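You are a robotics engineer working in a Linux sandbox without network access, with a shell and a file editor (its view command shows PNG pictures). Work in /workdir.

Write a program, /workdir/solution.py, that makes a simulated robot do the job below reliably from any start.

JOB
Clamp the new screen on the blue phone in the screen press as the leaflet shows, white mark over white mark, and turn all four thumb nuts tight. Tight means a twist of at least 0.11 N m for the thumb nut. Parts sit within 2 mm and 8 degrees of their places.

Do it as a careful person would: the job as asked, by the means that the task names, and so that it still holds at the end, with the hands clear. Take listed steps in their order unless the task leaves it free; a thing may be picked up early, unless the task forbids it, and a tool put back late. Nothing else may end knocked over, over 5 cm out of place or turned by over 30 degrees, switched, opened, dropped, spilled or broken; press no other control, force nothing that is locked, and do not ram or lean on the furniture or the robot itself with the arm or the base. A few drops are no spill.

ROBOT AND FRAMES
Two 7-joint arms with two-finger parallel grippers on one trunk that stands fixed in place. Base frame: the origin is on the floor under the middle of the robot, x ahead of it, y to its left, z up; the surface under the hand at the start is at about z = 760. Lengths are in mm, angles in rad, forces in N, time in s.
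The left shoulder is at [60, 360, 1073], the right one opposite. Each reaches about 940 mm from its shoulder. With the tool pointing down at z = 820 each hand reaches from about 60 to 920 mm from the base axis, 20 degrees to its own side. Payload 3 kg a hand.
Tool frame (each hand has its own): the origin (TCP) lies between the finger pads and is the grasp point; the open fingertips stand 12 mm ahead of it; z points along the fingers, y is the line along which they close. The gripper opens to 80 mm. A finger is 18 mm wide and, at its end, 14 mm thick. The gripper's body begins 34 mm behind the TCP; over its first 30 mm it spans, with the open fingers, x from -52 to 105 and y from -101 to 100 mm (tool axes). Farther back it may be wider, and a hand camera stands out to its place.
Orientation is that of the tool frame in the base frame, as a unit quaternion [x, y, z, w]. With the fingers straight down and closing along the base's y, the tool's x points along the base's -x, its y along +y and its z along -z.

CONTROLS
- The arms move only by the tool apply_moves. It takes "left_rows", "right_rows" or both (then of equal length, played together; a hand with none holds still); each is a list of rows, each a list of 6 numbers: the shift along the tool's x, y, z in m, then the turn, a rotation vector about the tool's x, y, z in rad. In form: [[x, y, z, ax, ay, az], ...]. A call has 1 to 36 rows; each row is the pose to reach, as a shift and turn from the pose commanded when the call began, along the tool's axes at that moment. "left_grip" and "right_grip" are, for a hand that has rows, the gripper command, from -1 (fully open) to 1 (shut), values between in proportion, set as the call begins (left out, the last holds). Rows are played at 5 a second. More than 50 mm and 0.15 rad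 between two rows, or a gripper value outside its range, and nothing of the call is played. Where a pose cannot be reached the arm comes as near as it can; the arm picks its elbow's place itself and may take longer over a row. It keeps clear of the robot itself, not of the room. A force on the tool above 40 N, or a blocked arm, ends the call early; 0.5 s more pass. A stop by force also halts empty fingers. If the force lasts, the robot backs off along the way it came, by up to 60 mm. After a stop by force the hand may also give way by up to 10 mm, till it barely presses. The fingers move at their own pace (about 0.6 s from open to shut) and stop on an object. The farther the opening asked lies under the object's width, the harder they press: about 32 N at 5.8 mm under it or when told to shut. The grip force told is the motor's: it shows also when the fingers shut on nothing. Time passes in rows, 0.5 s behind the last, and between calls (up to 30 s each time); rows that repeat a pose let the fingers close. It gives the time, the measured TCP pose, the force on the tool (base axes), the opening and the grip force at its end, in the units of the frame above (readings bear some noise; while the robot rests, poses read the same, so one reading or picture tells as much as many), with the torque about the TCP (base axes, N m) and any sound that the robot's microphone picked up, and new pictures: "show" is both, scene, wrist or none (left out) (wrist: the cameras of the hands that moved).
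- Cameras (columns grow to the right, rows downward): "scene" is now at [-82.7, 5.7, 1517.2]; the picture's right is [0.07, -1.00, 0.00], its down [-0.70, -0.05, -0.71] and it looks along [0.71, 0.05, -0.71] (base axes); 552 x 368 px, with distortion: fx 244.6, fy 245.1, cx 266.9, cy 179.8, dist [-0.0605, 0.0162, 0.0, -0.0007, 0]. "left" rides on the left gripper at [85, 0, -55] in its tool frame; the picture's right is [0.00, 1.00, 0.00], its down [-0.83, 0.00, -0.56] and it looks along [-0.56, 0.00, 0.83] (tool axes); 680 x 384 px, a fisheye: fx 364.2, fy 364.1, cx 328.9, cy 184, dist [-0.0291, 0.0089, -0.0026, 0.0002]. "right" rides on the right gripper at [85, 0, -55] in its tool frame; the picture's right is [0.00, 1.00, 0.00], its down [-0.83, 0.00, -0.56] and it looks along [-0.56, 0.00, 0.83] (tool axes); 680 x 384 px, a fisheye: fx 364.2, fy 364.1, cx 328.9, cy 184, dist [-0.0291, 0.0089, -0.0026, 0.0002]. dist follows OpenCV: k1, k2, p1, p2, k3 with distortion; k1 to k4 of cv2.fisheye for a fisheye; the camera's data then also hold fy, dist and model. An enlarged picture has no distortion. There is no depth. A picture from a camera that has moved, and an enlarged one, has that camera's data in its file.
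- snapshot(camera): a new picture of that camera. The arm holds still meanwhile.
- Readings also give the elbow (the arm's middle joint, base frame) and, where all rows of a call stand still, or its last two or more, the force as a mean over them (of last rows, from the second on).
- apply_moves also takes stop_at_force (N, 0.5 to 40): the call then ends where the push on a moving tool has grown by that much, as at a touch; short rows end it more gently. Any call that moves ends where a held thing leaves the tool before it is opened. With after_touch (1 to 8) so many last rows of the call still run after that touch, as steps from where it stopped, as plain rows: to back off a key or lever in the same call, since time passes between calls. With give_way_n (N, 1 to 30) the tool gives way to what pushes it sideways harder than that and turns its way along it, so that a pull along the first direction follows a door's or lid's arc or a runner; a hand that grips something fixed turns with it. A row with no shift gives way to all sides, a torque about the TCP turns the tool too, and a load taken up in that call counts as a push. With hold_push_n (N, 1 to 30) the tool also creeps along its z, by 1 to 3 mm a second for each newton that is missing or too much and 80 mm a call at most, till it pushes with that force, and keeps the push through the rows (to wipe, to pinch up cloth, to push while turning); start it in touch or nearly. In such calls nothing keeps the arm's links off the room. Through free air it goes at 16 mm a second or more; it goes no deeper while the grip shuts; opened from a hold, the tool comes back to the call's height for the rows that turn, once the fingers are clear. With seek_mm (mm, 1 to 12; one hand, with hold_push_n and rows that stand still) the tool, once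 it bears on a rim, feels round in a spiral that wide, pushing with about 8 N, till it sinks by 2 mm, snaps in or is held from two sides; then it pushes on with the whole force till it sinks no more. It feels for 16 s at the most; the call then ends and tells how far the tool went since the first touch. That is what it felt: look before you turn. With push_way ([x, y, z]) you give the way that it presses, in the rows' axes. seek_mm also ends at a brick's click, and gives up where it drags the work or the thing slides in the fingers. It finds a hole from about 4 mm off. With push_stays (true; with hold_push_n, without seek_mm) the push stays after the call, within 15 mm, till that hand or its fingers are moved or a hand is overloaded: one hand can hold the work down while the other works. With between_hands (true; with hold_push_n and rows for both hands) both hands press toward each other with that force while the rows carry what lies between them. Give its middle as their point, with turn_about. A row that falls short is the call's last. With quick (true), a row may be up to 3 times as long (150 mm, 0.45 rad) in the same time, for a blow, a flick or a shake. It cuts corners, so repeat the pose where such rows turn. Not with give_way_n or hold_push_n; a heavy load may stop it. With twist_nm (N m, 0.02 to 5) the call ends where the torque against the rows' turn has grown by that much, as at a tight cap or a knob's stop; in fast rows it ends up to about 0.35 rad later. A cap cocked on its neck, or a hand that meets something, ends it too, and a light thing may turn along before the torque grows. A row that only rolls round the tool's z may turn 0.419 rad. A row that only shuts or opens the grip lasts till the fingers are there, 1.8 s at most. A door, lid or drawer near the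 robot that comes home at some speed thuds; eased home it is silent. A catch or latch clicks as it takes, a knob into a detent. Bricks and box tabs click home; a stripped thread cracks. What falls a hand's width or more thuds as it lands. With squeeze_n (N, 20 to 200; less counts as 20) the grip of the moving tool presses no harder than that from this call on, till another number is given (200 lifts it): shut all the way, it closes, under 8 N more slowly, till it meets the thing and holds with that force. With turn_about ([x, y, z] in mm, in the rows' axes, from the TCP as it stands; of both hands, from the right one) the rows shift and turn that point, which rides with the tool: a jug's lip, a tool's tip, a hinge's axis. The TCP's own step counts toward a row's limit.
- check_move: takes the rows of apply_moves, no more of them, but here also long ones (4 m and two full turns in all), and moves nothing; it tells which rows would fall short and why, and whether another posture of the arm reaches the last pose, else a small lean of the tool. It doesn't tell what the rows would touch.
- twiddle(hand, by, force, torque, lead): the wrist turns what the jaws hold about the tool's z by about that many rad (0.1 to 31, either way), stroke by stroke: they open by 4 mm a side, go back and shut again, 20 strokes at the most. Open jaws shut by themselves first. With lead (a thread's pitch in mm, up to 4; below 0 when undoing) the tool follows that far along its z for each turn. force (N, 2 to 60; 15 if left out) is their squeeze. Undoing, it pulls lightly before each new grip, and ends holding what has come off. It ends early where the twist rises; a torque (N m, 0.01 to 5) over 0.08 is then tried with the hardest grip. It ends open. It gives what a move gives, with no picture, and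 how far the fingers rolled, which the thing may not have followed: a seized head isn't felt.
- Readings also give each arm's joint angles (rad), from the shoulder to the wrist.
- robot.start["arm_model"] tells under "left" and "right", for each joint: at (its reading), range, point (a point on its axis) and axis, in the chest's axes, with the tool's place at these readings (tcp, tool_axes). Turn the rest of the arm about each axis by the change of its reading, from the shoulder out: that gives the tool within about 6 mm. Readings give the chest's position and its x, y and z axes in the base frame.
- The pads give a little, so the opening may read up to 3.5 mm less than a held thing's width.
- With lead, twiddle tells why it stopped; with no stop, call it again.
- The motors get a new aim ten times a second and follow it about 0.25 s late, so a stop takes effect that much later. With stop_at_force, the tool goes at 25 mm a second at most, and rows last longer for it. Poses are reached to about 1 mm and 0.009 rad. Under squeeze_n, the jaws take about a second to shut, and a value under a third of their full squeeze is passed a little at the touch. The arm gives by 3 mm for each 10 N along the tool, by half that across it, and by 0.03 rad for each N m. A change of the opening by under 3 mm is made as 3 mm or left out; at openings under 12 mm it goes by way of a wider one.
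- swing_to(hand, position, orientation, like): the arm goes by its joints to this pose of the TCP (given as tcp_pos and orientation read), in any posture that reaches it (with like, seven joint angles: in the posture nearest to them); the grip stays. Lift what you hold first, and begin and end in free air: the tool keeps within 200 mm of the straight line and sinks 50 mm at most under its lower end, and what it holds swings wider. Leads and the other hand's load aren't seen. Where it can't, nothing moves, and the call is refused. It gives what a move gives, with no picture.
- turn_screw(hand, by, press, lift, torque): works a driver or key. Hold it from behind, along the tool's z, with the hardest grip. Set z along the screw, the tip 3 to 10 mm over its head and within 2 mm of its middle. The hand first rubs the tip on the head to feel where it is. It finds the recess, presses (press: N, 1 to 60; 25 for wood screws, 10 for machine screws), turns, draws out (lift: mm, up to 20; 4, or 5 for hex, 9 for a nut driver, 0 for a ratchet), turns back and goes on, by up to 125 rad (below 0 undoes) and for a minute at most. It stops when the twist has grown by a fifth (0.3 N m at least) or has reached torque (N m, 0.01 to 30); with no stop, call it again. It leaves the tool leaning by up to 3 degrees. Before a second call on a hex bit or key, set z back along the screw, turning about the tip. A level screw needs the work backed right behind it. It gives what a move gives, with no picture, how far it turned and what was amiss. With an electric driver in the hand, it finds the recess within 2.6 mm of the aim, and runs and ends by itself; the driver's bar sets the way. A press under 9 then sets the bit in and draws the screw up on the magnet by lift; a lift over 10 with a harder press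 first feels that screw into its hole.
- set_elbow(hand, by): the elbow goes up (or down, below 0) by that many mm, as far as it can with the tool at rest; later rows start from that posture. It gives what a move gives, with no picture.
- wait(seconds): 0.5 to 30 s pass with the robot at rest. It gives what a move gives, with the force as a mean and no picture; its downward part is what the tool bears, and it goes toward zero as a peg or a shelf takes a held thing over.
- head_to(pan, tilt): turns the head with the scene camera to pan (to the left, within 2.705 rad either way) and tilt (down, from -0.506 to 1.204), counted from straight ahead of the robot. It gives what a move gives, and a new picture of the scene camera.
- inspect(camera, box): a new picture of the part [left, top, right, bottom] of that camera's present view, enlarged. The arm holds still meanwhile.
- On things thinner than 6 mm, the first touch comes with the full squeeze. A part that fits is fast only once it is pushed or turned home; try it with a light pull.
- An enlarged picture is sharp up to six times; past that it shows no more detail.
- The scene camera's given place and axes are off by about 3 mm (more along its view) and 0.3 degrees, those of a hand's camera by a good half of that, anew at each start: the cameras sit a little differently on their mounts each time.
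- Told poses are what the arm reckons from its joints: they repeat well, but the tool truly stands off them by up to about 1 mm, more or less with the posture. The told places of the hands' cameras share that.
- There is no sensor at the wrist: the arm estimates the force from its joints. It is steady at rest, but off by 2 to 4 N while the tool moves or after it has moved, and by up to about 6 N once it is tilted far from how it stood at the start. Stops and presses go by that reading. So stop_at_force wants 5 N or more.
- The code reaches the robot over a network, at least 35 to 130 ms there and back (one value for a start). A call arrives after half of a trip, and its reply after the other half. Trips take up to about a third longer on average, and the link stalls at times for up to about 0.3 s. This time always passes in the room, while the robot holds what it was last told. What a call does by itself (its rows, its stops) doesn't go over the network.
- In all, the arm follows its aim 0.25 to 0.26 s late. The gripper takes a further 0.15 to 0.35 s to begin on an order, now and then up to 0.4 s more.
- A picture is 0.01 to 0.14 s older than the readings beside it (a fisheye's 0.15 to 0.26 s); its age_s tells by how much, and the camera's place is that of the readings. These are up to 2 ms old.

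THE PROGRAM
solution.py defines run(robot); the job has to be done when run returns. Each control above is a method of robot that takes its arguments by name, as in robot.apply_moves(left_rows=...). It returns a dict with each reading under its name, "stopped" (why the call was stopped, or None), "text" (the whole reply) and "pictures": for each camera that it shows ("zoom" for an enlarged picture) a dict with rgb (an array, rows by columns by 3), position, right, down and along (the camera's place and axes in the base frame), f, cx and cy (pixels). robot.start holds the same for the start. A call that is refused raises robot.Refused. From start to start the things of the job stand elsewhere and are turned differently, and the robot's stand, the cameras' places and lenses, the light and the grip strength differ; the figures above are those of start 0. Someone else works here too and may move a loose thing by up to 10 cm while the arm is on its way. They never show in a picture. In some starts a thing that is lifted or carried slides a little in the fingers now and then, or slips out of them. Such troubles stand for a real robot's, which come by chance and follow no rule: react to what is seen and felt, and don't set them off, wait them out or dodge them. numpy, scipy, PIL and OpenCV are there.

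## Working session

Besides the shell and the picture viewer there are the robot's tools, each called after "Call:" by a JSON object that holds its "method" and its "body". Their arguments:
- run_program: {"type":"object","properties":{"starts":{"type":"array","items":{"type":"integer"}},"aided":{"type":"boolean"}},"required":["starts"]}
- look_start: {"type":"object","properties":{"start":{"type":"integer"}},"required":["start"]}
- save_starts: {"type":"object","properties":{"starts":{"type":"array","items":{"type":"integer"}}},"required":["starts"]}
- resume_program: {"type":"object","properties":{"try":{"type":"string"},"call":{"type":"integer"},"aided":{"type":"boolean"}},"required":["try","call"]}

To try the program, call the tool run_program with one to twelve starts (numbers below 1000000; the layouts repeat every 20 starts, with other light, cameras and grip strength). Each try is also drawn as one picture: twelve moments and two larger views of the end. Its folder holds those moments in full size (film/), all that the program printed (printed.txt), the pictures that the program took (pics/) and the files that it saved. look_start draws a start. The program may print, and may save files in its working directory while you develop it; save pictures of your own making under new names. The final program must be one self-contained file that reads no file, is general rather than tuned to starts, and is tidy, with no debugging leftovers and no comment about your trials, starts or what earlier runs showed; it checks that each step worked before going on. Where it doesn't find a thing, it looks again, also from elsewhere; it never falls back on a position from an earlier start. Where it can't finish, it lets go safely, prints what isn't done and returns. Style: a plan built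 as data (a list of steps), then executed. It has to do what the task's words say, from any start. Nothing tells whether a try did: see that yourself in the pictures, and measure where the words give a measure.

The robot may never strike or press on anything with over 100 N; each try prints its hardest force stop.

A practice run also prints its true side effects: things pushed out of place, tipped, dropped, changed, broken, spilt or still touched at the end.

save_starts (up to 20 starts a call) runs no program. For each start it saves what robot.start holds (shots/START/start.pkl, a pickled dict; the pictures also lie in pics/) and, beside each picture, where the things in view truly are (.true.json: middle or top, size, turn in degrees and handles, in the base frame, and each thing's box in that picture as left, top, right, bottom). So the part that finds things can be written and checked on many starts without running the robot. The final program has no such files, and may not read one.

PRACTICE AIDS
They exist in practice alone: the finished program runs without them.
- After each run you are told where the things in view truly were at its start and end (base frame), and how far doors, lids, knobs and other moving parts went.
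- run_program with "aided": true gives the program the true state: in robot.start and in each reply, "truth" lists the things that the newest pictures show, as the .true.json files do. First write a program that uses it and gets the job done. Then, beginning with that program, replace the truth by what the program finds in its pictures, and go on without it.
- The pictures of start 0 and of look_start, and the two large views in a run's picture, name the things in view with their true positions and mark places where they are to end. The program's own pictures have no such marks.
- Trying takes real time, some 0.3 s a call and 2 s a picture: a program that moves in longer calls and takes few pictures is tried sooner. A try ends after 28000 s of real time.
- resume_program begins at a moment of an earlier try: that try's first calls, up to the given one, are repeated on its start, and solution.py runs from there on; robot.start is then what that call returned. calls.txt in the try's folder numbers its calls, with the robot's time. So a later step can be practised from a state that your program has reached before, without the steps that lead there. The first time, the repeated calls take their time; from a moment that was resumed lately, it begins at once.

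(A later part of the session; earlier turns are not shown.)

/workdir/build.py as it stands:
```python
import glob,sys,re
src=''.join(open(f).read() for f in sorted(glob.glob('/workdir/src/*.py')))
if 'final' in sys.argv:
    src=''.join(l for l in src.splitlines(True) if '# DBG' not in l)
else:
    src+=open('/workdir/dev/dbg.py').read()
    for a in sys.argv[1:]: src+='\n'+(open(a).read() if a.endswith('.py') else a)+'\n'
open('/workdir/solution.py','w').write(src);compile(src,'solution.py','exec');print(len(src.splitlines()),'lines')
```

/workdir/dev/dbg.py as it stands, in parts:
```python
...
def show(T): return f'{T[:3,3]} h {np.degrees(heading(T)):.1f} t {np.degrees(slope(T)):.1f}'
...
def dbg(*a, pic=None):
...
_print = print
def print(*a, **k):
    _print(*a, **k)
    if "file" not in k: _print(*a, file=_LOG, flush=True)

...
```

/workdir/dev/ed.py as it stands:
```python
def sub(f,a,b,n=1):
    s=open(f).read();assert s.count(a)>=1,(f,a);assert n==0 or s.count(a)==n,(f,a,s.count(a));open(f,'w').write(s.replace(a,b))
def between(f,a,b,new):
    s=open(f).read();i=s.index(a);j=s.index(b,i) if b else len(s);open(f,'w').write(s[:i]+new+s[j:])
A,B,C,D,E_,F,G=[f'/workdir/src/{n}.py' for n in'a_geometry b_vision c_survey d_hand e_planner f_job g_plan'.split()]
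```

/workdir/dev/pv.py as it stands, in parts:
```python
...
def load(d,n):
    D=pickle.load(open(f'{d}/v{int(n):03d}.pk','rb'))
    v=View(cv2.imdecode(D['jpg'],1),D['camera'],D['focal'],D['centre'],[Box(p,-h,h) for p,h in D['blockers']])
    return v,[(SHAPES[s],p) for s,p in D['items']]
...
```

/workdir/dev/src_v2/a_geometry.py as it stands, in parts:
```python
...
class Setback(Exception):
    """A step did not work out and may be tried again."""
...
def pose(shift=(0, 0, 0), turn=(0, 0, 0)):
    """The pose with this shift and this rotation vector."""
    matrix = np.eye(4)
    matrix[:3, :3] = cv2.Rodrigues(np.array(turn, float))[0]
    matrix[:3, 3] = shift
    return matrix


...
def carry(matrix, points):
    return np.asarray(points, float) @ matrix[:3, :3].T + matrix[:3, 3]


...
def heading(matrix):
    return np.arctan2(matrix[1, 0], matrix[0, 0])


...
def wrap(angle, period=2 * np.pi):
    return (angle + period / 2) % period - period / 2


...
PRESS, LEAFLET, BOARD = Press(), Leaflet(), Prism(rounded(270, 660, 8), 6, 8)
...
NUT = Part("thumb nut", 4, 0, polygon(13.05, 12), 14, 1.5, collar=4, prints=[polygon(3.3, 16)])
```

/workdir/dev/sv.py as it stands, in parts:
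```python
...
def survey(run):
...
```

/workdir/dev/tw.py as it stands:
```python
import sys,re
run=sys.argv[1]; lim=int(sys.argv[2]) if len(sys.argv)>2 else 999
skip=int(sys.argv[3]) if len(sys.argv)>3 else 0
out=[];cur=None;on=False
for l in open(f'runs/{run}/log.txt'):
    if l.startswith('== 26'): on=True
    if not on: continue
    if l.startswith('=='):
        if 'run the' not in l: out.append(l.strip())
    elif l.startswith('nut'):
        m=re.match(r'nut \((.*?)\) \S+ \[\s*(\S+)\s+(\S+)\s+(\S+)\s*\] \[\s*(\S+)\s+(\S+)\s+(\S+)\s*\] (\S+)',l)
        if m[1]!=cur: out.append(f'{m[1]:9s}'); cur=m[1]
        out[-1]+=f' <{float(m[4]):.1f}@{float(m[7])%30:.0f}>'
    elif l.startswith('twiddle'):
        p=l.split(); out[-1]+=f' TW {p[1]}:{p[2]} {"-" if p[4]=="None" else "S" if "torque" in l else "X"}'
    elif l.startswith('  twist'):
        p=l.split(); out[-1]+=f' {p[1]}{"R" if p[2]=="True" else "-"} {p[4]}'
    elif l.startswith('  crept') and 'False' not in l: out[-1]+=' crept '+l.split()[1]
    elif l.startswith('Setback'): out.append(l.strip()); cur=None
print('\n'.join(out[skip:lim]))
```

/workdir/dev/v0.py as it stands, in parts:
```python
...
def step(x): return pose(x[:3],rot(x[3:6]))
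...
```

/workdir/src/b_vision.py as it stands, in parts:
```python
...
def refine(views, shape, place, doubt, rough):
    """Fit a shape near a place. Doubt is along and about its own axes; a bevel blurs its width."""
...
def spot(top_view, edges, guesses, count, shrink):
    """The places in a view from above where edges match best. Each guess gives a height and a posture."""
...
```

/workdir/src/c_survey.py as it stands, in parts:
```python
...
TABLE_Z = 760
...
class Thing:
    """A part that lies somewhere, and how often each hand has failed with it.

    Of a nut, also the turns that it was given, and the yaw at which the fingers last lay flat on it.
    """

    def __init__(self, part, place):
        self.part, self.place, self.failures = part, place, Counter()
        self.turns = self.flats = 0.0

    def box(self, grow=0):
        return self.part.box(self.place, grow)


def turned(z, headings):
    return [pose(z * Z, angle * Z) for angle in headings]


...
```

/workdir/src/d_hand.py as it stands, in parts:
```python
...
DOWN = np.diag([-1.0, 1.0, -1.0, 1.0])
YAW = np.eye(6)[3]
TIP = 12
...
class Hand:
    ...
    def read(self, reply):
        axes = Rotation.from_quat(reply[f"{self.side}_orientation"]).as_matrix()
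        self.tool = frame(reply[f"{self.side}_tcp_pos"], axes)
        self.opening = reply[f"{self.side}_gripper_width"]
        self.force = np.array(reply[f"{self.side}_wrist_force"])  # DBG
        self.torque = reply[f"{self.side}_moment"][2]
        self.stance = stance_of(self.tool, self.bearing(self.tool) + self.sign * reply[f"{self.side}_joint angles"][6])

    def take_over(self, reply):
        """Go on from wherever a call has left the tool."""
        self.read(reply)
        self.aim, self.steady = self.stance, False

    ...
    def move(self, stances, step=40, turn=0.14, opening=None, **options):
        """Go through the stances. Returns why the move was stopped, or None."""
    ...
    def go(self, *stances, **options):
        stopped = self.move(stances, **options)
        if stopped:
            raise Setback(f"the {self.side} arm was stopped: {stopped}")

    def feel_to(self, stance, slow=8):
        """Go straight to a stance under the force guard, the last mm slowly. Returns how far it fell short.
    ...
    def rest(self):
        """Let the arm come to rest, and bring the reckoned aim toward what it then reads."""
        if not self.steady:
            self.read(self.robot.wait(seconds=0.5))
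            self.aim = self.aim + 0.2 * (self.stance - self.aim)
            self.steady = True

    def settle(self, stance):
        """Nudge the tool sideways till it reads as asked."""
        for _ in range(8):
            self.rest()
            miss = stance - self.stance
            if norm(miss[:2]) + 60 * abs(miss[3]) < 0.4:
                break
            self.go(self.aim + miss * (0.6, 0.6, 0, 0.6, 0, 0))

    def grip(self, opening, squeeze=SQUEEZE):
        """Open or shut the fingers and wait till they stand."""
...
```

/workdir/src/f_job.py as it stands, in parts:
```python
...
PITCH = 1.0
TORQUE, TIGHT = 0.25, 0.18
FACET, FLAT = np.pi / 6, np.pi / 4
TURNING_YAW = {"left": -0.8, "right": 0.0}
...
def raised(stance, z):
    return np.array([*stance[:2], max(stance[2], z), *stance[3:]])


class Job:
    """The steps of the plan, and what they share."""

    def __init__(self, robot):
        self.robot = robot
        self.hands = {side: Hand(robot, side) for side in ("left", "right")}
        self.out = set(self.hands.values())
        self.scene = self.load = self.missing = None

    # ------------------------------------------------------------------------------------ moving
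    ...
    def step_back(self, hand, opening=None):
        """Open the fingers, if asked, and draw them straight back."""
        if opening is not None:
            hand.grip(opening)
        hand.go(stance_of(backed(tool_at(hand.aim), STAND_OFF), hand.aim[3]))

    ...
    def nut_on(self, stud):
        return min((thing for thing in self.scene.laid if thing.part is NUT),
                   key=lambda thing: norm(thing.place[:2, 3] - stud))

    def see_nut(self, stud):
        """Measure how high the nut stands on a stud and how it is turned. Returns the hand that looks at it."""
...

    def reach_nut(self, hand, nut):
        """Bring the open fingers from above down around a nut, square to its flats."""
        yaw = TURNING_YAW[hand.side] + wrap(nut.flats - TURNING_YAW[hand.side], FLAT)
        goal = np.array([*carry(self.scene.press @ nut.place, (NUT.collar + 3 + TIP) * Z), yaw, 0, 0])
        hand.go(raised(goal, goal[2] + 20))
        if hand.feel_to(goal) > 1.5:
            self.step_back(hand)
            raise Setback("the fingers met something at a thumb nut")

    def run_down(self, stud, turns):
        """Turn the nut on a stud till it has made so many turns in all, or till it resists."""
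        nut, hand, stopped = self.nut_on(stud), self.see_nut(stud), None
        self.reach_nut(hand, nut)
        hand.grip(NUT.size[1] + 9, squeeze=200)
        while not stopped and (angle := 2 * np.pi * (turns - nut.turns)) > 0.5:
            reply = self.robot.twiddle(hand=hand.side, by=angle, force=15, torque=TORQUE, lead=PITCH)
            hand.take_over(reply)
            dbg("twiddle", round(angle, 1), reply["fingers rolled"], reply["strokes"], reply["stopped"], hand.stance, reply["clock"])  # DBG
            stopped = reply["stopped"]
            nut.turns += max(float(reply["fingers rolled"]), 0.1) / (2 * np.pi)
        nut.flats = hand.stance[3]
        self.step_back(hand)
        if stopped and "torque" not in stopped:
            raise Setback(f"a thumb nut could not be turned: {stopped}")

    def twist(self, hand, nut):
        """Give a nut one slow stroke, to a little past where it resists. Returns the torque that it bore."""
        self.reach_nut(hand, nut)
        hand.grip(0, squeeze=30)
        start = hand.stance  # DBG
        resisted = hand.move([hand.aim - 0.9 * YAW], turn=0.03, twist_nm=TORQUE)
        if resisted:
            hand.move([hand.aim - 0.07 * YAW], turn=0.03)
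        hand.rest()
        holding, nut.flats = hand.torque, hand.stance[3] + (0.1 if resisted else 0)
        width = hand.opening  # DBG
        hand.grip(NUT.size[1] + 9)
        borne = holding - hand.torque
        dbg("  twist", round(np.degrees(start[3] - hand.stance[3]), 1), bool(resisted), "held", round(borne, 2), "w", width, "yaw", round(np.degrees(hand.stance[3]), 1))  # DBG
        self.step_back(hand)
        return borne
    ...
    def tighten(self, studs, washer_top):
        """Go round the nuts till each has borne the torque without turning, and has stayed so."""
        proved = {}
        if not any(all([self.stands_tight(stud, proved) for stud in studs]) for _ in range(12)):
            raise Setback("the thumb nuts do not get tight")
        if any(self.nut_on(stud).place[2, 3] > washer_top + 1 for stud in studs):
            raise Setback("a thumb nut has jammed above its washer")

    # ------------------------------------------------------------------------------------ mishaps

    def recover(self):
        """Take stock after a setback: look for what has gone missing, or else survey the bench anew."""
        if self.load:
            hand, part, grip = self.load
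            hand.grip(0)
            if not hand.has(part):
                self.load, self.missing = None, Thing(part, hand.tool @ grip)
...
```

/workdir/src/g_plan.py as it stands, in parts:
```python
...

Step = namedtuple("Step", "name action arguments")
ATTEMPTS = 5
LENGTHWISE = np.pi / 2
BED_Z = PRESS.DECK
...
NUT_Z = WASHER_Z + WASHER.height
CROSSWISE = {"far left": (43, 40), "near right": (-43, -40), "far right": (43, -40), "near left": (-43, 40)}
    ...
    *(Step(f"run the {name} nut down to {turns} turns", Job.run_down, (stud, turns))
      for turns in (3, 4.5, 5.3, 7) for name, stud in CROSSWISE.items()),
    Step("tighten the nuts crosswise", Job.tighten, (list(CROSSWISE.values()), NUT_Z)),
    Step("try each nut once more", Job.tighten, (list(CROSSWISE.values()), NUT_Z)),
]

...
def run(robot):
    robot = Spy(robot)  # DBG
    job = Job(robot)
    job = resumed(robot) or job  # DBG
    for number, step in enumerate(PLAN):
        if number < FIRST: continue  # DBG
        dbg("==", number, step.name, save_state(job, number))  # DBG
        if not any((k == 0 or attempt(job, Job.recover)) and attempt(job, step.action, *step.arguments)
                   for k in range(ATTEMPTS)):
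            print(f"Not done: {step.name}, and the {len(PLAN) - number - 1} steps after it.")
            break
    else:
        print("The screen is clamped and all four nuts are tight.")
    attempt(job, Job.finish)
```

```bash
cd /workdir && python3 dev/tw.py 039_start60 60 | cut -c1-200; echo; python3 dev/tw.py 039_start53 50 | cut -c1-200; cat dev/dbg.py
```

```text
43, 40    <61.6@0> TW 5.0:5.027 -
-43, -40  <61.4@18> TW 5.0:5.027 -
43, -40   <61.3@30> TW 5.0:5.027 -
-43, 40   <61.2@7> TW 5.0:5.027 -
43, 40    <60.8@24> TW 10.7:3.316 S
-43, -40  <60.7@28> TW 10.7:0.908 S
43, -40   <60.6@24> TW 10.7:3.752 X
Setback: a thumb nut could not be turned: it turns too hard, or the strokes slip, at about 0.20 N m.
43, -40   <59.8@22> TW 6.9:4.381 S
-43, 40   <60.6@12> TW 10.7:3.229 S
== 34 tighten the nuts crosswise call 624 clock 1354.9
43, 40    <60.1@24> 51.8- 0.22 <60.1@30> 8.8R 0.17 <60.1@0> 8.8R 0.14 <60.1@0> 51.7- 0.09 <60.0@0>
-43, -40  <60.7@9> 30.8R 0.08 <60.6@2> 51.3- 0.04 <60.5@17> 51.7- 0.23 <60.3@26> 9.1R 0.07 <60.3@17>
43, -40   <59.9@27> 50.2R 0.18 <59.8@8> 5.4R 0.23 <59.8@8>
-43, 40   <60.3@18> 25.1R 0.06 <60.0@27> 39.3R 0.06 <60.0@23> 6.0R 0.01 <59.9@22> 14.1R 0.1 <59.9@15>
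43, 40    <60.3@6> 51.6- -0.02 <60.2@20> 25.6R 0.22 <60.2@30> 5.4R 0.27 <60.1@29>
-43, -40  <60.4@10> 51.5- 0.02 <60.1@0> 7.9R 0.07 <60.2@23> 10.8R 0.2 <60.2@19> 51.4- 0.12 <60.0@3>
43, -40   <59.8@9>
-43, 40   <60.0@17> 51.7- 0.01 <59.9@14> 51.4- -0.05 <59.8@24> 51.3- 0.04 <59.7@1> 21.2R 0.17 <59.7@30>
43, 40    <60.1@22> crept -7.1 51.5R 0.21 <60.1@30> 5.6R 0.18 <60.1@30>
-43, -40  <60.0@2> 39.7R 0.09 <60.0@23> 6.0R 0.09 <60.0@23> 51.0- 0.11 <59.9@20> 51.5- 0.08 <59.9@12>
43, -40   <60.0@16> crept 8.3 36.3R 0.03 <60.0@8> 51.9- 0.04 <59.8@17> 17.9R 0.16 <59.8@8> 51.6- 0.14 <59.8@9>
-43, 40   <59.8@26> 50.8R 0.24 <59.7@1> 5.9R 0.22 <59.7@30>
43, 40    <60.1@27> crept -2.6 52.6R 0.24 <60.1@0> 5.5R 0.21 <60.1@1>
-43, -40  <60.0@21> 11.5R 0.01 <60.0@20> 7.3R 0.08 <59.9@19> 10.0R 0.02 <59.9@18> 6.6R 0.03 <60.0@14>
43, -40   <60.2@10> 19.5R -0.01 <60.2@7> 51.6- -0.03 <60.0@21> 51.8- 0.07 <59.9@4> 31.0R 0.15 <59.8@0>
-43, 40   <60.0@18> crept -11.8 28.3R 0.04 <59.9@3> 6.7R 0.02 <59.8@3> 24.8R 0.09 <59.8@14> 8.9R 0.04 <59.9@11>
43, 40    <60.3@1>
-43, -40  <60.1@7> 51.7- 0.02 <60.0@10> 4.8R 0.08 <60.0@8> 9.4R 0.04 <60.0@2> 6.4R 0.09 <59.9@4>
43, -40   <59.9@11> 31.2R 0.24 <59.8@9> 6.3R 0.23 <59.8@9>
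-43, 40   <59.8@14> 25.2R 0.09 <59.8@21> 30.4R 0.25 <59.7@30> 8.4R 0.27 <59.7@30>
43, 40    <60.3@1>
-43, -40  <59.9@2> 9.6R 0.07 <59.9@30> 6.3R 0.1 <59.9@29> 5.7R 0.06 <59.9@30> 9.9R 0.09 <59.9@26>
43, -40   <59.9@12> crept 3.0 5.4R 0.23 <59.8@9> 5.8R 0.06 <59.9@9> 6.4R 0.26 <59.9@9>
-43, 40   <59.7@8> crept 8.9 12.4R 0.14 <59.7@30> 6.9R 0.12 <59.8@30> 51.9- 0.13 <59.8@30> 51.6- 0.09 <59.7@3>
43, 40    <60.3@2>
-43, -40  <59.9@25> 51.6- 0.08 <59.8@23> 6.6R 0.06 <59.8@21> 6.9R 0.05 <59.8@20> 10.6R 0.07 <59.8@18>
43, -40   <59.9@28> crept -11.3 33.4R -0.02 <59.9@23> 28.3R 0.22 <59.8@7> 6.7R 0.2 <59.8@8>
-43, 40   <59.7@25> 20.8R 0.1 <59.8@7> 8.7R 0.04 <59.8@3> 6.2R 0.02 <59.7@2> 13.0R 0.15 <59.8@0>
43, 40    <60.4@7> crept 6.4 51.5- 0.12 <60.2@10> 44.5R 0.26 <60.1@30> 5.7R 0.32 <60.1@30>
-43, -40  <59.9@29> 44.9R 0.07 <59.9@19> 13.2R 0.05 <59.9@10> 22.6R 0.06 <59.8@24> 7.3R -0.02 <59.8@23>
43, -40   <59.9@3> crept -4.6 33.8R 0.08 <59.8@18> 14.7R 0.05 <59.8@10> 6.2R 0.06 <59.8@10> 14.0R 0.23 <59.8@9>
-43, 40   <59.8@16> 51.4- 0.15 <59.7@0> 51.8- 0.11 <59.7@30> 13.9R 0.04 <59.7@30> 51.4- -0.02 <59.8@30>
43, 40    <60.0@15> crept 14.8 53.3R 0.2 <60.0@0> 4.8R 0.16 <60.2@30> 5.4R 0.24 <60.0@30>
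-43, -40  <59.9@24> 23.6R 0.06 <59.8@20> 6.0R 0.13 <59.8@20> 6.0R 0.07 <59.8@19> 6.1R 0.11 <59.9@19>
43, -40   <59.8@19> crept 9.6 9.4R 0.1 <60.0@11> 14.6R 0.01 <59.9@4> 5.7R 0.07 <59.9@2> 15.5R -0.01 <59.9@24>
-43, 40   <59.7@16> 6.5R 0.02 <59.8@13> 15.5R 0.04 <59.7@2> 5.5R 0.04 <59.8@2> 6.3R 0.02 <59.9@2>
43, 40    <60.0@17> crept -12.6 51.4R 0.27 <60.0@0> 51.4- 0.3 <60.0@0>
-43, -40  <59.9@0> 5.5R 0.0 <59.9@27> 51.4- 0.27 <59.8@16> 51.9- 0.11 <59.8@2> 49.8R 0.06 <59.8@24>
43, -40   <60.1@1> 51.8- 0.03 <59.9@20> 27.1R 0.05 <59.9@11> 7.1R 0.03 <59.9@11> 9.7R -0.02 <59.9@7>
-43, 40   <59.8@23> 51.4- 0.04 <59.8@1> 6.5R 0.23 <59.8@30>
43, 40    <60.1@18> crept -12.8 48.2R 0.2 <60.0@0> 51.5- 0.13 <60.1@0> 6.5R 0.16 <60.0@1> 13.3R 0.09 <60.0@0>
-43, -40  <59.8@2> 13.0R -0.02 <59.9@30> 6.6R 0.06 <59.9@30> 11.0R 0.09 <59.8@25> 7.3R 0.02 <59.8@24>
43, -40   <60.1@1> 51.5- 0.05 <60.0@21> 6.6R 0.03 <59.9@6> 14.0R 0.06 <59.9@6> 10.0R 0.08 <59.9@1>
-43, 40   <59.7@15> crept -15.0 53.4R 0.09 <59.7@30> 7.6R 0.13 <59.7@30> 52.1- 0.15 <59.7@29> 41.1R 0.24 <59.7@30>
43, 40    <60.2@7> 51.2- 0.06 <60.0@30> 27.3R 0.25 <60.0@30>
-43, -40  <59.8@5> 51.6- 0.09 <59.9@24> 4.7R 0.13 <59.8@19> 13.0R 0.09 <59.8@11> 7.6R 0.01 <59.8@9>
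43, -40   <60.0@18> 51.3- 0.02 <60.0@29> 7.2R 0.05 <59.8@23> 51.9- 0.08 <59.8@9> 8.3R 0.19 <59.7@8>
-43, 40   <59.7@2> crept 2.7 51.5- 0.15 <59.7@30> 52.0- 0.14 <59.7@29> 51.5- 0.06 <59.7@30> 51.4- -0.02 <59.7@30>
Setback: the thumb nuts do not get tight.

43, 40    <61.3@21> TW 5.0:5.027 -
-43, -40  <61.1@7> TW 5.0:5.027 -
43, -40   <61.2@24> TW 5.0:5.027 -
-43, 40   <61.5@28> TW 5.0:4.677 S
43, 40    <60.6@2> TW 10.7:2.88 S
-43, -40  <60.4@15> TW 10.7:2.967 S
43, -40   <60.5@18> TW 10.7:4.643 S
-43, 40   <60.7@6> TW 11.0:2.915 S
== 34 tighten the nuts crosswise call 584 clock 1475.1
43, 40    <60.3@29> 14.6R 0.1 <60.2@25> 9.0R 0.1 <60.2@21> 26.0R 0.13 <60.1@2> 8.3R 0.12 <60.2@29>
-43, -40  <59.8@20> 53.0R 0.33 <59.7@22>
43, -40   <59.7@22> 10.4R 0.13 <59.6@21> 5.0R 0.17 <59.7@21> 4.7R 0.22 <59.7@21>
-43, 40   <60.4@24> 18.5R 0.08 <60.3@10> 51.3- 0.0 <60.2@8> 13.2R 0.07 <60.3@6> 9.3R 0.08 <60.2@0>
43, 40    <60.1@1> 5.2R 0.09 <60.2@0> 10.2R 0.13 <60.2@28> 10.4R 0.11 <60.1@21> 8.6R 0.1 <60.0@19>
-43, -40  <59.7@24> crept 2.1 8.0R 0.4 <59.7@22> 6.5R 0.39 <59.7@22>
43, -40   <59.7@20>
-43, 40   <60.2@6> 16.6R 0.12 <60.2@20> 8.6R 0.12 <60.2@18> 8.8R 0.11 <60.1@15> 8.8R 0.1 <60.1@12>
43, 40    <60.1@19> 7.8R 0.09 <60.0@18> 9.1R 0.17 <60.1@14> 18.9R 0.1 <60.1@2> 7.9R 0.13 <60.1@29>
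-43, -40  <59.7@22>
43, -40   <59.7@21>
-43, 40   <60.1@14> 6.7R 0.09 <60.1@11> 8.0R 0.11 <60.1@9> 8.0R 0.12 <60.1@7> 8.7R 0.13 <60.1@3>
43, 40    <60.1@30> 9.0R 0.12 <60.0@26> 16.7R 0.1 <59.9@17> 8.5R 0.11 <60.0@14> 8.5R 0.11 <60.0@12>
-43, -40  <59.7@22>
43, -40   <59.7@21>
-43, 40   <60.2@6> 8.1R 0.11 <60.1@1> 7.5R 0.11 <60.1@29> 8.2R 0.12 <60.1@27> 8.1R 0.15 <60.1@24>
43, 40    <59.9@11> 9.3R 0.16 <60.0@8> 8.3R 0.13 <60.0@5> 8.5R 0.14 <59.9@3> 8.6R 0.12 <59.9@0>
-43, -40  <59.8@22>
43, -40   <59.7@21>
-43, 40   <60.2@26> 7.3R 0.11 <60.1@23> 8.0R 0.13 <60.0@21> 8.8R 0.1 <60.1@18> 7.9R 0.11 <60.1@16>
43, 40    <59.9@0> 9.1R 0.17 <60.0@27> 8.6R 0.14 <59.9@25> 8.0R 0.11 <59.9@22> 8.9R 0.14 <59.8@19>
-43, -40  <59.7@22>
43, -40   <59.7@21>
-43, 40   <60.0@18> 6.5R 0.11 <60.1@15> 7.9R 0.1 <60.0@13> 9.4R 0.12 <60.0@10> 8.4R 0.11 <60.1@8>
43, 40    <59.9@19> 8.0R 0.11 <59.8@19> 8.5R 0.11 <59.9@16> 9.1R 0.13 <59.8@12> 7.5R 0.14 <59.9@11>
-43, -40  <59.7@23> crept 1.3 6.1R 0.41 <59.6@22>
43, -40   <59.7@21>
-43, 40   <60.0@10> 6.0R 0.15 <60.0@8> 8.3R 0.14 <60.0@6> 9.5R 0.16 <60.0@2> 7.9R 0.13 <60.0@0>
43, 40    <59.9@10> 9.7R 0.08 <59.8@6> 8.1R 0.1 <59.9@4> 7.9R 0.14 <59.9@2> 8.7R 0.35 <59.9@30>
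-43, -40  <59.7@22>
43, -40   <59.7@21>
-43, 40   <60.0@2> 7.0R 0.11 <60.1@29> 8.5R 0.1 <60.0@26> 12.1R 0.12 <59.9@20> 8.8R 0.18 <60.0@18>
43, 40    <59.9@0> 7.5R 0.32 <59.9@30>
-43, -40  <59.7@22>
43, -40   <59.6@20>
-43, 40   <60.0@18> 8.3R 0.1 <60.0@14> 8.8R 0.13 <60.0@12> 7.7R 0.12 <59.9@10> 8.1R 0.13 <60.0@8>
43, 40    <59.9@0>
-43, -40  <59.7@22>
43, -40   <59.8@20>
-43, 40   <60.0@8> 7.9R 0.1 <60.0@7> 7.6R 0.12 <60.0@5> 8.1R 0.13 <59.9@2> 7.8R 0.11 <59.9@0>
43, 40    <59.9@29>


# DEBUG HELPERS
import pickle, time
from PIL import Image
np.set_printoptions(precision=2, suppress=True, linewidth=200)
_N = [0]
_LOG = open("log.txt", "w")
def show(T): return f'{T[:3,3]} h {np.degrees(heading(T)):.1f} t {np.degrees(slope(T)):.1f}'
def delta(T): return f'{T[:3,3]} {np.degrees(turn_of(T)).round(1)}'
def dbg(*a, pic=None):
    tag = ""
    if pic:
        _N[0] += 1
        v, items = pic
        tag = f"#{_N[0]}"
        pickle.dump(dict(jpg=cv2.imencode(".png", v.rgb)[1], camera=v.camera, focal=v.focal, centre=v.centre,
                         blockers=[(b.place, b.half) for b in v.blockers],
                         items=[(getattr(s, "name", "press"), p) for s, p in items]), open(f"v{_N[0]:03d}.pk", "wb"))
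    print(*a, tag, file=_LOG, flush=True)
_print = print
def print(*a, **k):
    _print(*a, **k)
    if "file" not in k: _print(*a, file=_LOG, flush=True)

_STD = ('clock', 'left_', 'right_', 'chest', 'head', 'left joints', 'right joints')
class Spy:
    """Logs every call."""
    def __init__(s, robot): s._r = robot; s._truth = []; s.calls = 0; s.start = robot.start; s.Refused = robot.Refused; s.f = open("replies.txt", "w"); s.last = robot.start
    def __getattr__(s, name):
        fn = getattr(s._r, name)
        def call(**k):
            s.calls += 1
            o = fn(**k)
            side = next((d for d in ("left", "right") if d + "_rows" in k or k.get("hand") == d), None)
            ex = " | ".join(l for l in o["text"].split("\n") if not l.startswith(_STD))[:300] if name != "inspect" else ""
            ks = {a: (len(b), np.array(b[-1]) * [1000, 1000, 1000, 1, 1, 1]) if "rows" in a else b for a, b in k.items()}
            rd = [o.get("clock")] + ([np.array(o[side + "_tcp_pos"]), np.array(o[side + "_wrist_force"]), o[side + "_gripper_width"], np.array(o[side + "_joint angles"])] if side and side + "_tcp_pos" in o else [])
            _print(s.calls, name, ks, *rd, ex, file=s.f, flush=True)
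            if o.get("truth"): s._truth = o["truth"]
            if "clock" in o: s.last = o
            return o
        return call
def truth(job, *names, near=None):
    T = getattr(job.robot, "_truth", [])
    near = job.scene.press if near is None else near
    return "TRUE " + "; ".join(f'{t["name"].split()[-1]} {t["centre"]} {t["yaw"]} {t["tilt"]} {t["foot_top_z"]}' for t in T if any(n in t["name"] for n in names) and norm(np.subtract(t["centre"][:2], near[:2, 3])) < 75) if T else ""
def save_state(job, number):
    r = job.robot
    for o in (job, *job.hands.values()): o.robot = None
    for h in job.hands.values(): h.lens = dict(h.lens, rgb=np.empty(h.lens["rgb"].shape[:2] + (0,)))
    class P(pickle.Pickler):
        def persistent_id(s, o): return o.name if isinstance(o, Part) else ("class", o.__name__) if isinstance(o, type) and o.__name__ in ("Job", "Hand", "Scene", "Thing", "Box", "Load") else None
    with open(f"state{number:02d}.pk", "wb") as f: P(f).dump(job)
    for o in (job, *job.hands.values()): o.robot = r
    return f"call {r.calls} clock {r.last.get('clock')}"
def load_state(robot, path):
    class U(pickle.Unpickler):
        def persistent_load(s, i): return globals()[i[1]] if isinstance(i, tuple) else next(p for p in globals().values() if isinstance(p, Part) and p.name == i)
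    job = U(open(path, "rb")).load()
    for o in (job, *job.hands.values()): o.robot = robot
    return job
FIRST, RESUME = 0, None
def resumed(robot):
    return load_state(robot, f"/workdir/runs/{RESUME}/state{FIRST:02d}.pk") if RESUME else None
_Job = Job.__init__
def _init(self, robot):
    if not RESUME: _Job(self, robot)
Job.__init__ = _init
```

```bash
cd /workdir && for r in 039_start50 039_start53 039_start57 039_start60 039_start61; do echo $r; grep -m6 "^twiddle" runs/$r/log.txt | cut -c1-170; grep -m3 "^  twist" runs/$r/log.txt; done; grep -A14 -m1 "twiddle" runs/039_start53/replies.txt | cut -c1-330
```

```text
039_start50
twiddle 18.8 17.453 7 None [559.8  -19.7  849.6   -1.75   0.01   0.  ] 643.1 
twiddle 1.4 1.396 2 None [559.9  -19.7  848.8   -1.06   0.01   0.01] 665.1 
twiddle 18.8 17.628 7 None [473.8  -99.9  849.1   -1.93   0.     0.01] 743.4 
twiddle 1.2 1.222 2 None [ 473.8  -100.3   849.1    -1.06    0.      0.01] 765.1 
twiddle 18.8 17.628 7 None [560.   -99.5  849.7   -1.93   0.     0.01] 841.9 
twiddle 1.2 1.222 2 None [ 559.9  -100.4   849.1    -1.05    0.      0.01] 864.1 
  twist 51.6 False held 0.14 w 23.6 yaw -53.7 
  twist 18.1 True held 0.06 w 23.4 yaw -26.3 
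  twist 18.3 True held 0.03 w 23.4 yaw -38.9 
039_start53
twiddle 18.8 17.453 7 None [610.1  -18.9  848.    -1.75  -0.     0.01] 637.0 
twiddle 1.4 1.396 2 None [610.4  -19.7  847.7   -1.05  -0.     0.01] 658.4 
twiddle 18.8 17.628 7 None [524.5  -98.6  849.7   -1.93   0.01   0.01] 734.3 
twiddle 1.2 1.222 2 None [ 524.9  -100.2   849.2    -1.06    0.02    0.01] 756.0 
twiddle 18.8 17.628 7 None [610.   -99.3  849.1   -1.94   0.01  -0.01] 830.0 
twiddle 1.2 1.222 2 None [610.   -99.   849.2   -1.07   0.    -0.  ] 851.7 
  twist 14.6 True held 0.1 w 23.5 yaw -12.7 
  twist 9.0 True held 0.1 w 23.5 yaw -16.2 
  twist 26.0 True held 0.13 w 23.5 yaw -36.3 
039_start57
twiddle 18.8 17.279 7 None [659.7   29.9  848.2   -1.58  -0.01   0.  ] 694.7 
twiddle 1.6 1.571 2 None [659.5   30.2  847.9   -1.07  -0.     0.01] 715.8 
twiddle 18.8 17.628 7 None [573.8  -49.8  848.3   -1.93  -0.     0.01] 788.2 
twiddle 1.2 1.222 2 None [573.5  -49.8  847.9   -1.05  -0.01   0.  ] 809.0 
twiddle 18.8 17.453 7 None [659.4  -50.1  847.4   -1.75  -0.    -0.01] 883.0 
twiddle 1.4 1.396 2 None [659.8  -50.9  846.6   -1.05   0.    -0.01] 903.8 
  twist 11.8 True held 0.21 w 24.9 yaw 2.4 
  twist 51.2 False held 0.18 w 24.6 yaw -42.5 
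  twist 37.0 True held 0.25 w 24.1 yaw -34.8 
039_start60
twiddle 18.8 18.85 7 None [759.7   80.1  850.8   -3.94   0.01  -0.  ] 613.6 
twiddle 18.8 18.85 7 None [673.9    0.1  847.2   -3.93   0.01  -0.01] 688.6 
twiddle 18.8 18.85 7 None [760.1    0.   847.7   -3.94  -0.    -0.  ] 763.2 
twiddle 18.8 18.85 7 None [673.8   79.9  848.3   -3.92   0.01  -0.01] 838.0 
twiddle 9.4 9.425 4 None [760.1   79.8  846.3   -3.95   0.    -0.  ] 880.6 
twiddle 9.4 9.425 4 None [673.7    0.1  846.4   -3.93   0.    -0.  ] 924.2 
  twist 51.8 False held 0.22 w 24.4 yaw -119.7 
  twist 8.8 True held 0.17 w 25.2 yaw -37.9 
  twist 8.8 True held 0.14 w 25.2 yaw -40.4 
039_start61
twiddle 18.8 18.85 7 None [660.5  130.7  847.6   -3.93  -0.    -0.  ] 623.7 
twiddle 18.8 18.85 7 None [574.7   50.2  848.8   -3.93   0.     0.  ] 704.4 
twiddle 18.8 18.85 7 None [660.5   50.5  848.1   -3.93   0.01  -0.  ] 784.8 
twiddle 18.8 18.85 7 None [573.6  130.3  847.3   -3.94   0.01  -0.01] 864.4 
twiddle 9.4 9.425 4 None [659.8  130.8  846.6   -3.94   0.01  -0.  ] 909.8 
twiddle 9.4 9.425 4 None [574.1   50.3  846.    -3.93   0.01  -0.01] 954.8 
  twist 6.5 True held 0.36 w 24.4 yaw -46.3 
  twist 44.5 True held 0.28 w 24.2 yaw -104.5 
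  twist 4.4 True held 0.43 w 24.0 yaw -57.6 
444 twiddle {'hand': 'right', 'by': 18.84955592153876, 'force': 15, 'torque': 0.25, 'lead': 1.0} 637.0 [610.1 -18.9 848. ] [ 0.4 -1.3  1.9] 38.6 [ 0.94  0.65 -0.43  1.81  0.37  0.77  2.07] fingers rolled: 17.453 | strokes: 7
445 twiddle {'hand': 'right', 'by': 1.3965559215387604, 'force': 15, 'torque': 0.25, 'lead': 1.0} 658.4 [610.4 -19.7 847.7] [ 1.6 -1.5 -0.6] 37.1 [ 0.81  0.61 -0.27  1.82  0.23  0.74  1.46] fingers rolled: 1.396 | strokes: 2
446 apply_moves {'right_rows': (2, array([ -0.,   0., -50.,  -0.,  -0.,   0.]))} 659.5 [610.6 -19.3 897.2] [-0.7 -1.3 -0.8] 37.1 [ 0.82  0.53 -0.29  1.82  0.2   0.83  1.48] 
447 apply_moves {'right_rows': (8, array([ -26.16, -114.64,   -3.49,   -0.01,   -0.  ,   -1.05])), 'right_grip': 0.12249999999999994} 661.7 [524.1 -99.1 902.1] [ 2.4 -1.8  2.7] 34.2 [ 0.67  0.21 -0.16  2.28  0.06  0.65  0.47] 
448 wait {'seconds': 0.5} 662.8 
449 inspect {'camera': 'right', 'box': [208, 111, 594, 324]} None 
450 apply_moves {'right_rows': (1, array([-0.76, -0.04, 31.32,  0.  ,  0.  ,  0.  ]))} 663.8 [524.9 -98.8 871.3] [ 1.4 -1.8  2.3] 34.2 [ 0.67  0.28 -0.15  2.29  0.08  0.58  0.45] 
451 apply_moves {'right_rows': (7, array([ 0.,  0., 20.,  0.,  0.,  0.])), 'stop_at_force': 6} 665.8 [524.8 -99.1 850.6] [ 0.5 -1.2  0.7] 34.2 [ 0.66  0.33 -0.14  2.28  0.09  0.53  0.44] 
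452 apply_moves {'right_rows': (2, array([0., 0., 0., 0., 0., 0.])), 'squeeze_n': 200, 'right_grip': 0.12249999999999994} 666.8 [524.7 -99.1 850.7] [ 0.6 -1.1  0.7] 34.2 [ 0.66  0.33 -0.14  2.29  0.09  0.53  0.44] 
453 wait {'seconds': 0.5} 667.9 
454 twiddle {'hand': 'right', 'by': 18.84955592153876, 'force': 15, 'torque': 0.25, 'lead': 1.0} 734.3 [524.5 -98.6 849.7] [ 0.5 -0.2  0.1] 39.4 [ 1.25  0.44 -0.71  2.26  0.54  0.61  2.07] fingers rolled: 17.628 | strokes: 7
455 twiddle {'hand': 'right', 'by': 1.22155592153876, 'force': 15, 'torque': 0.25, 'lead': 1.0} 756.0 [ 524.9 -100.2  849.2] [ 0.5 -2.8 -0.1] 36.8 [ 1.03  0.38 -0.5   2.27  0.37  0.57  1.31] fingers rolled: 1.222 | strokes: 2
456 apply_moves {'right_rows': (2, array([  0.,  -0., -50.,  -0.,   0.,  -0.]))} 757.0 [ 524.6 -100.9  899.4] [ 0.7 -1.1  0.4] 36.8 [ 1.07  0.26 -0.56  2.28  0.25  0.66  1.39] 
457 apply_moves {'right_rows': (8, array([-39.6 ,  75.55,  -3.61,   0.01,  -0.02,  -1.06])), 'right_grip': 0.12249999999999994} 759.3 [610.1 -98.8 902.9] [-0.1 -2.7  1.5] 33.9 [ 0.79  0.42 -0.36  1.98  0.21  0.77  0.3 ] 
458 wait {'seconds': 0.5} 760.4 
```

```bash
cd /workdir && python3 - <<'E'
import pickle,json
s=pickle.load(open('shots/0/start.pkl','rb'))
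for side in('left','right'):
    m=s['arm_model'][side]
    print(side, m if not isinstance(m,dict) else {k:(v if k!='joints' else [j['range'] for j in v]) for k,v in m.items()})
E
timeout 600 python3 dev/sv.py 039_start50 039_start51 039_start52 039_start53 039_start56 039_start59
```

```text
left {'at': [0.25011, -0.05707, 0.09023, 2.09631, 0.00576, 1.10235, 0.33737], 'range': [[-2.86234, 2.86234], [-1.72788, 1.72788], [-2.86234, 2.86234], [0.10472, 3.03687], [-2.86234, 2.86234], [-0.57596, 3.12414], [-3.64774, 2.07694]], 'point': [[60.0, 360.0, 0.0], [60.0, 360.0, 0.0], [42.5, 364.5, 315.5], [120.2, 336.9, 320.2], [478.4, 210.6, 220.4], [478.4, 210.6, 220.4], [561.4, 181.5, 113.3]], 'axis': [[0.0, 0.0, -1.0], [0.2475, 0.9689, 0.0], [0.0553, -0.0141, -0.9984], [0.3338, 0.9426, 0.0051], [-0.8418, 0.2956, 0.4516], [0.3313, 0.9435, 0.0], [0.0002, -0.0001, 1.0]], 'slides': [False, False, False, False, False, False, False], 'tcp': [561.4, 181.5, 13.3], 'tool_axes': [[-1.0, 0.0004, 0.0002], [0.0004, 1.0, 0.0001], [-0.0002, 0.0001, -1.0]]}
right {'at': [0.17366, -0.13369, 0.10507, 2.18445, 0.01553, 1.08996, 0.27035], 'range': [[-2.86234, 2.86234], [-1.72788, 1.72788], [-2.86234, 2.86234], [0.10472, 3.03687], [-2.86234, 2.86234], [-0.57596, 3.12414], [-3.64774, 2.07694]], 'point': [[60.0, -360.0, 0.0], [60.0, -360.0, 0.0], [18.5, -367.3, 313.2], [97.1, -344.7, 324.1], [461.6, -242.3, 219.8], [461.6, -242.3, 219.8], [546.4, -218.7, 112.8]], 'axis': [[0.0, 0.0, 1.0], [-0.1728, 0.985, 0.0], [-0.1314, -0.023, 0.9911], [-0.2742, 0.9616, -0.014], [0.8545, 0.237, -0.4622], [-0.2673, 0.9636, -0.0002], [0.0004, -0.0001, -1.0]], 'slides': [False, False, False, False, False, False, False], 'tcp': [546.5, -218.8, 12.8], 'tool_axes': [[-1.0, -0.0003, -0.0004], [-0.0003, 1.0, -0.0001], [0.0004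, -0.0001, -1.0]]}
039_start50 (0.75, 0.85) board [-60.2  -0.1] 0.0 leaflet [83.4 39.9] 0.0 {} 9.8
039_start51 (0.82, 0.95) board [-60.   -0.2] 0.0 leaflet [83.8 39.8] -0.0 {} 9.6
039_start52 (0.92, 0.93) board [-60.   -0.5] 0.6 leaflet [83.5 41. ] 0.6 {} 10.2
039_start53 (0.82, 0.84) board [-60.   -0.4] 0.1 leaflet [83.5 39.9] 0.1 {'washer': 3} 10.3
039_start56 (0.58, 0.94) board [-58.8  -2.3] 0.1 leaflet [78.7 39.8] 0.3 {} 9.9
039_start59 (0.85, 0.89) board [-60.8  -0.1] 0.2 leaflet [82.7 40.3] 0.1 {'clamp bar': 1} 9.9
```

```bash
cd /workdir && cp -r src dev/src_v3 && python3 - <<'E'
exec(open('dev/ed.py').read())
between(F,"    def reach_nut(self, hand, nut):","    # ------------------------------------------------------------------------------------ mishaps",'''    def reach_nut(self, hand, nut):
        """Bring the open fingers from above down around a nut."""
        goal = np.array([*carry(self.scene.press @ nut.place, (NUT.collar + 3 + TIP) * Z), *hand.aim[3:]])
        hand.go(raised(goal, goal[2] + 20))
        if hand.feel_to(goal) > 1.5:
            self.step_back(hand)
            raise Setback("the fingers met something at a thumb nut")

    def face_flats(self, hand, nut, yaw):
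        """Roll the open fingers to about this yaw, square to the flats of the nut."""
        hand.go(hand.aim + (yaw + wrap(nut.flats - yaw, FLAT) - hand.aim[3]) * YAW, turn=0.4)

    def run_down(self, stud, turns):
        """Spin the nut on a stud till it has made so many turns in all, or till it resists."""
        nut, hand, stopped = self.nut_on(stud), self.see_nut(stud), None
        self.reach_nut(hand, nut)
        self.face_flats(hand, nut, TURNING_YAW[hand.side])
        hand.grip(NUT.size[1] + 9, squeeze=200)
        while not stopped and (angle := 2 * np.pi * (turns - nut.turns)) > 0.5:
            reply = self.robot.twiddle(hand=hand.side, by=angle, force=15, torque=SPIN_TORQUE, lead=PITCH)
            hand.take_over(reply)
            dbg("twiddle", round(angle, 1), reply["fingers rolled"], reply["strokes"], reply["stopped"], hand.stance, reply["clock"])  # DBG
            stopped = reply["stopped"]
            nut.turns += max(float(reply["fingers rolled"]), 1) / (2 * np.pi)
        nut.flats = hand.stance[3]
        self.step_back(hand)

    def stroke(self, hand, nut):
        """Turn a nut on by one slow stroke. If its corners pry the fingers apart, returns the torque that it bore."""
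        self.face_flats(hand, nut, TURNING_YAW[hand.side] + 0.9)
        hand.grip(0, squeeze=30)
        narrowest, pried = hand.opening, False
        start, widths = hand.stance, [hand.opening]  # DBG
        while not pried and hand.aim[3] > TURNING_YAW[hand.side] - 1:
            if hand.move([hand.aim - FLAT / 4 * (YAW + PITCH / (2 * np.pi) * RISE)], turn=0.1):
                break
            narrowest = min(narrowest, hand.opening)
            pried = hand.opening > narrowest + PRIED
            widths.append(hand.opening)  # DBG
        hand.rest()
        holding, nut.flats = hand.torque, hand.stance[3] + 0.17 * (hand.opening - narrowest)
        widths.append(hand.opening)  # DBG
        hand.grip(NUT.size[1] + 9)
        dbg("  twist", round(np.degrees(start[3] - hand.stance[3]), 1), pried, "held", round(holding - hand.torque, 2), "w", *widths, "yaw", round(np.degrees(hand.stance[3]), 1), hand.stance[:3], self.robot.last["clock"])  # DBG
        return holding - hand.torque if pried else None

    def twist(self, hand, nut):
        """Give a nut strokes till it resists. Returns the torque that it bore then."""
        self.reach_nut(hand, nut)
        torque = next((torque for _ in range(8) if (torque := self.stroke(hand, nut)) is not None), 0)
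        self.step_back(hand)
        return torque

    def stands_tight(self, stud):
        """Whether a nut still stands as when it proved tight. If it does not, twist it and try to prove it."""
        nut, hand = self.nut_on(stud), self.see_nut(stud)
        if nut.proved is not None and unturned(nut.place, nut.proved):
            return True
        dbg("  crept", nut.proved is not None and round(np.degrees(wrap(heading(nut.place) - heading(nut.proved), FACET)), 1))  # DBG
        nut.proved = None
        for _ in range(3):
            before, torque = nut.place, self.twist(hand, nut)
            hand = self.see_nut(stud)
            if torque > TIGHT and unturned(nut.place, before):
                nut.proved = nut.place
                break
        return False

    def tighten(self, studs, washer_top):
        """Go round the nuts till each has borne the torque without turning, and has stayed so."""
        if not any(all([self.stands_tight(stud) for stud in studs]) for _ in range(5)):
            raise Setback("the thumb nuts do not stay tight")
        if any(self.nut_on(stud).place[2, 3] > washer_top + 1 for stud in studs):
            raise Setback("a thumb nut has jammed above its washer")

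''')
sub(F,'''        torque = next((torque for _ in range(8) if (torque := self.stroke(hand, nut)) is not None), 0)
        self.step_back(hand)
        return torque
''','''        for _ in range(8):
            if (torque := self.stroke(hand, nut)) is not None:
                break
        self.step_back(hand)
        return torque or 0
''')
sub(F,"TORQUE, TIGHT = 0.25, 0.18\n","SPIN_TORQUE, TIGHT = 0.25, 0.17\nPRIED = 0.65\n")
sub(F,'''class Job:
''','''def unturned(place, before):
    """Whether a nut stands on its stud as before."""
    return abs(wrap(heading(place) - heading(before), FACET)) < 0.035 and abs(place[2, 3] - before[2, 3]) < 0.25


class Job:
''')
sub(D,"YAW = np.eye(6)[3]","RISE, YAW = np.eye(6)[2:4]")
sub(C,'''    Of a nut, also the turns that it was given, and the yaw at which the fingers last lay flat on it.
''','''    Of a nut, also the turns that it was given, the yaw at which the fingers last lay flat on it, and
    the place in which it proved tight.
''')
sub(C,"        self.turns = self.flats = 0.0\n","        self.turns, self.flats, self.proved = 0.0, 0.0, None\n")
sub(G,'''Step = namedtuple("Step", "name action arguments")
ATTEMPTS = 5
''','''Step = namedtuple("Step", "name action arguments attempts", defaults=[5])
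''')
sub(G,"for turns in (3, 4.5, 5.3, 7) for","for turns in (3.5, 5) for")
sub(G,'''NUT_Z)),
    Step("try each nut once more", Job.tighten, (list(CROSSWISE.values()), NUT_Z)),
''','''NUT_Z), attempts=2),
''')
sub(G,"range(ATTEMPTS)","range(step.attempts)")
E
cat > /tmp/b56.py <<'E'
import sys; sys.argv=['x']
exec(open('/workdir/dev/sv.py').read().split("if __name__")[0])
keep={}
fb=find_board
def fb2(top): keep['t']=top; return fb(top)
find_board=fb2
for run in ['039_start56','039_start50','039_start59']:
    survey(run); top=keep['t']
    t=time.time()
    sp=spot(top, BOARD.rim, turned(TABLE_Z, np.radians(np.arange(-30, 31))), 3, 3)
    _print(run,[ (show(s.place),round(s.support,2)) for s in sp],time.time()-t)
    g=sp[0].place
    for dx in(-4,0,4):
      for rough in (5,2.5):
        t=time.time();f=refine([top],BOARD,g@pose(dx*X),(5, 5, 10, 0.006, 0.006, 0.02),rough); _print('  ',dx,rough,show(f.place),round(f.support,2),round(time.time()-t,2))
E
python3 build.py && python3 /tmp/b56.py
```

```text
1648 lines
039_start56 [('[602.73  94.51 760.  ] h 0.0 t 0.0', np.float64(0.81)), ('[596.69  34.18 760.  ] h 0.0 t 0.0', np.float64(0.58)), ('[602.73 148.8  760.  ] h 0.0 t 0.0', np.float64(0.56))] 0.7549827098846436
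   -4 5 [602.51  93.41 755.13] h 0.3 t 0.2 0.92 0.01
   -4 2.5 [602.52  93.4  755.13] h 0.3 t 0.2 0.92 0.01
   0 5 [606.62  92.05 754.39] h 0.1 t 0.6 0.58 0.01
   0 2.5 [603.1   93.3  758.39] h 0.1 t 0.5 0.58 0.01
   4 5 [607.77  93.34 755.78] h 0.4 t 0.6 0.63 0.01
   4 2.5 [605.99  93.93 757.74] h 0.4 t 0.5 0.56 0.01
039_start50 [('[451.91 -56.3  760.  ] h 0.0 t 0.0', np.float64(0.81)), ('[ 451.91 -113.61  760.  ] h 0.0 t 0.0', np.float64(0.56)), ('[451.91   1.01 760.  ] h 0.0 t 0.0', np.float64(0.54))] 0.8440914154052734
   -4 5 [452.82 -54.85 760.11] h 0.0 t 0.2 0.75 0.01
   -4 2.5 [445.   -54.85 759.94] h 0.0 t 0.2 0.62 0.01
   0 5 [452.84 -54.85 760.09] h 0.0 t 0.2 0.75 0.01
   0 2.5 [452.84 -54.85 760.09] h 0.0 t 0.2 0.75 0.01
   4 5 [452.85 -54.85 760.07] h 0.0 t 0.2 0.75 0.01
   4 2.5 [452.86 -54.85 760.07] h 0.0 t 0.2 0.75 0.01
039_start59 [('[596.69  43.23 760.  ] h 0.0 t 0.0', np.float64(0.81)), ('[596.69 -17.09 760.  ] h 0.0 t 0.0', np.float64(0.58)), ('[596.69  22.12 760.  ] h 0.0 t 0.0', np.float64(0.57))] 0.7245426177978516
   -4 5 [603.67  43.69 753.97] h 0.2 t 0.2 0.85 0.01
   -4 2.5 [598.55  42.9  753.71] h 0.0 t 0.3 0.45 0.01
   0 5 [603.69  43.69 753.94] h 0.2 t 0.2 0.85 0.01
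   0 2.5 [601.3   43.89 754.36] h 0.1 t 0.6 0.71 0.01
   4 5 [607.74  42.21 753.65] h -0.1 t 0.6 0.54 0.01
   4 2.5 [603.72  43.69 753.91] h 0.2 t 0.2 0.85 0.01
```

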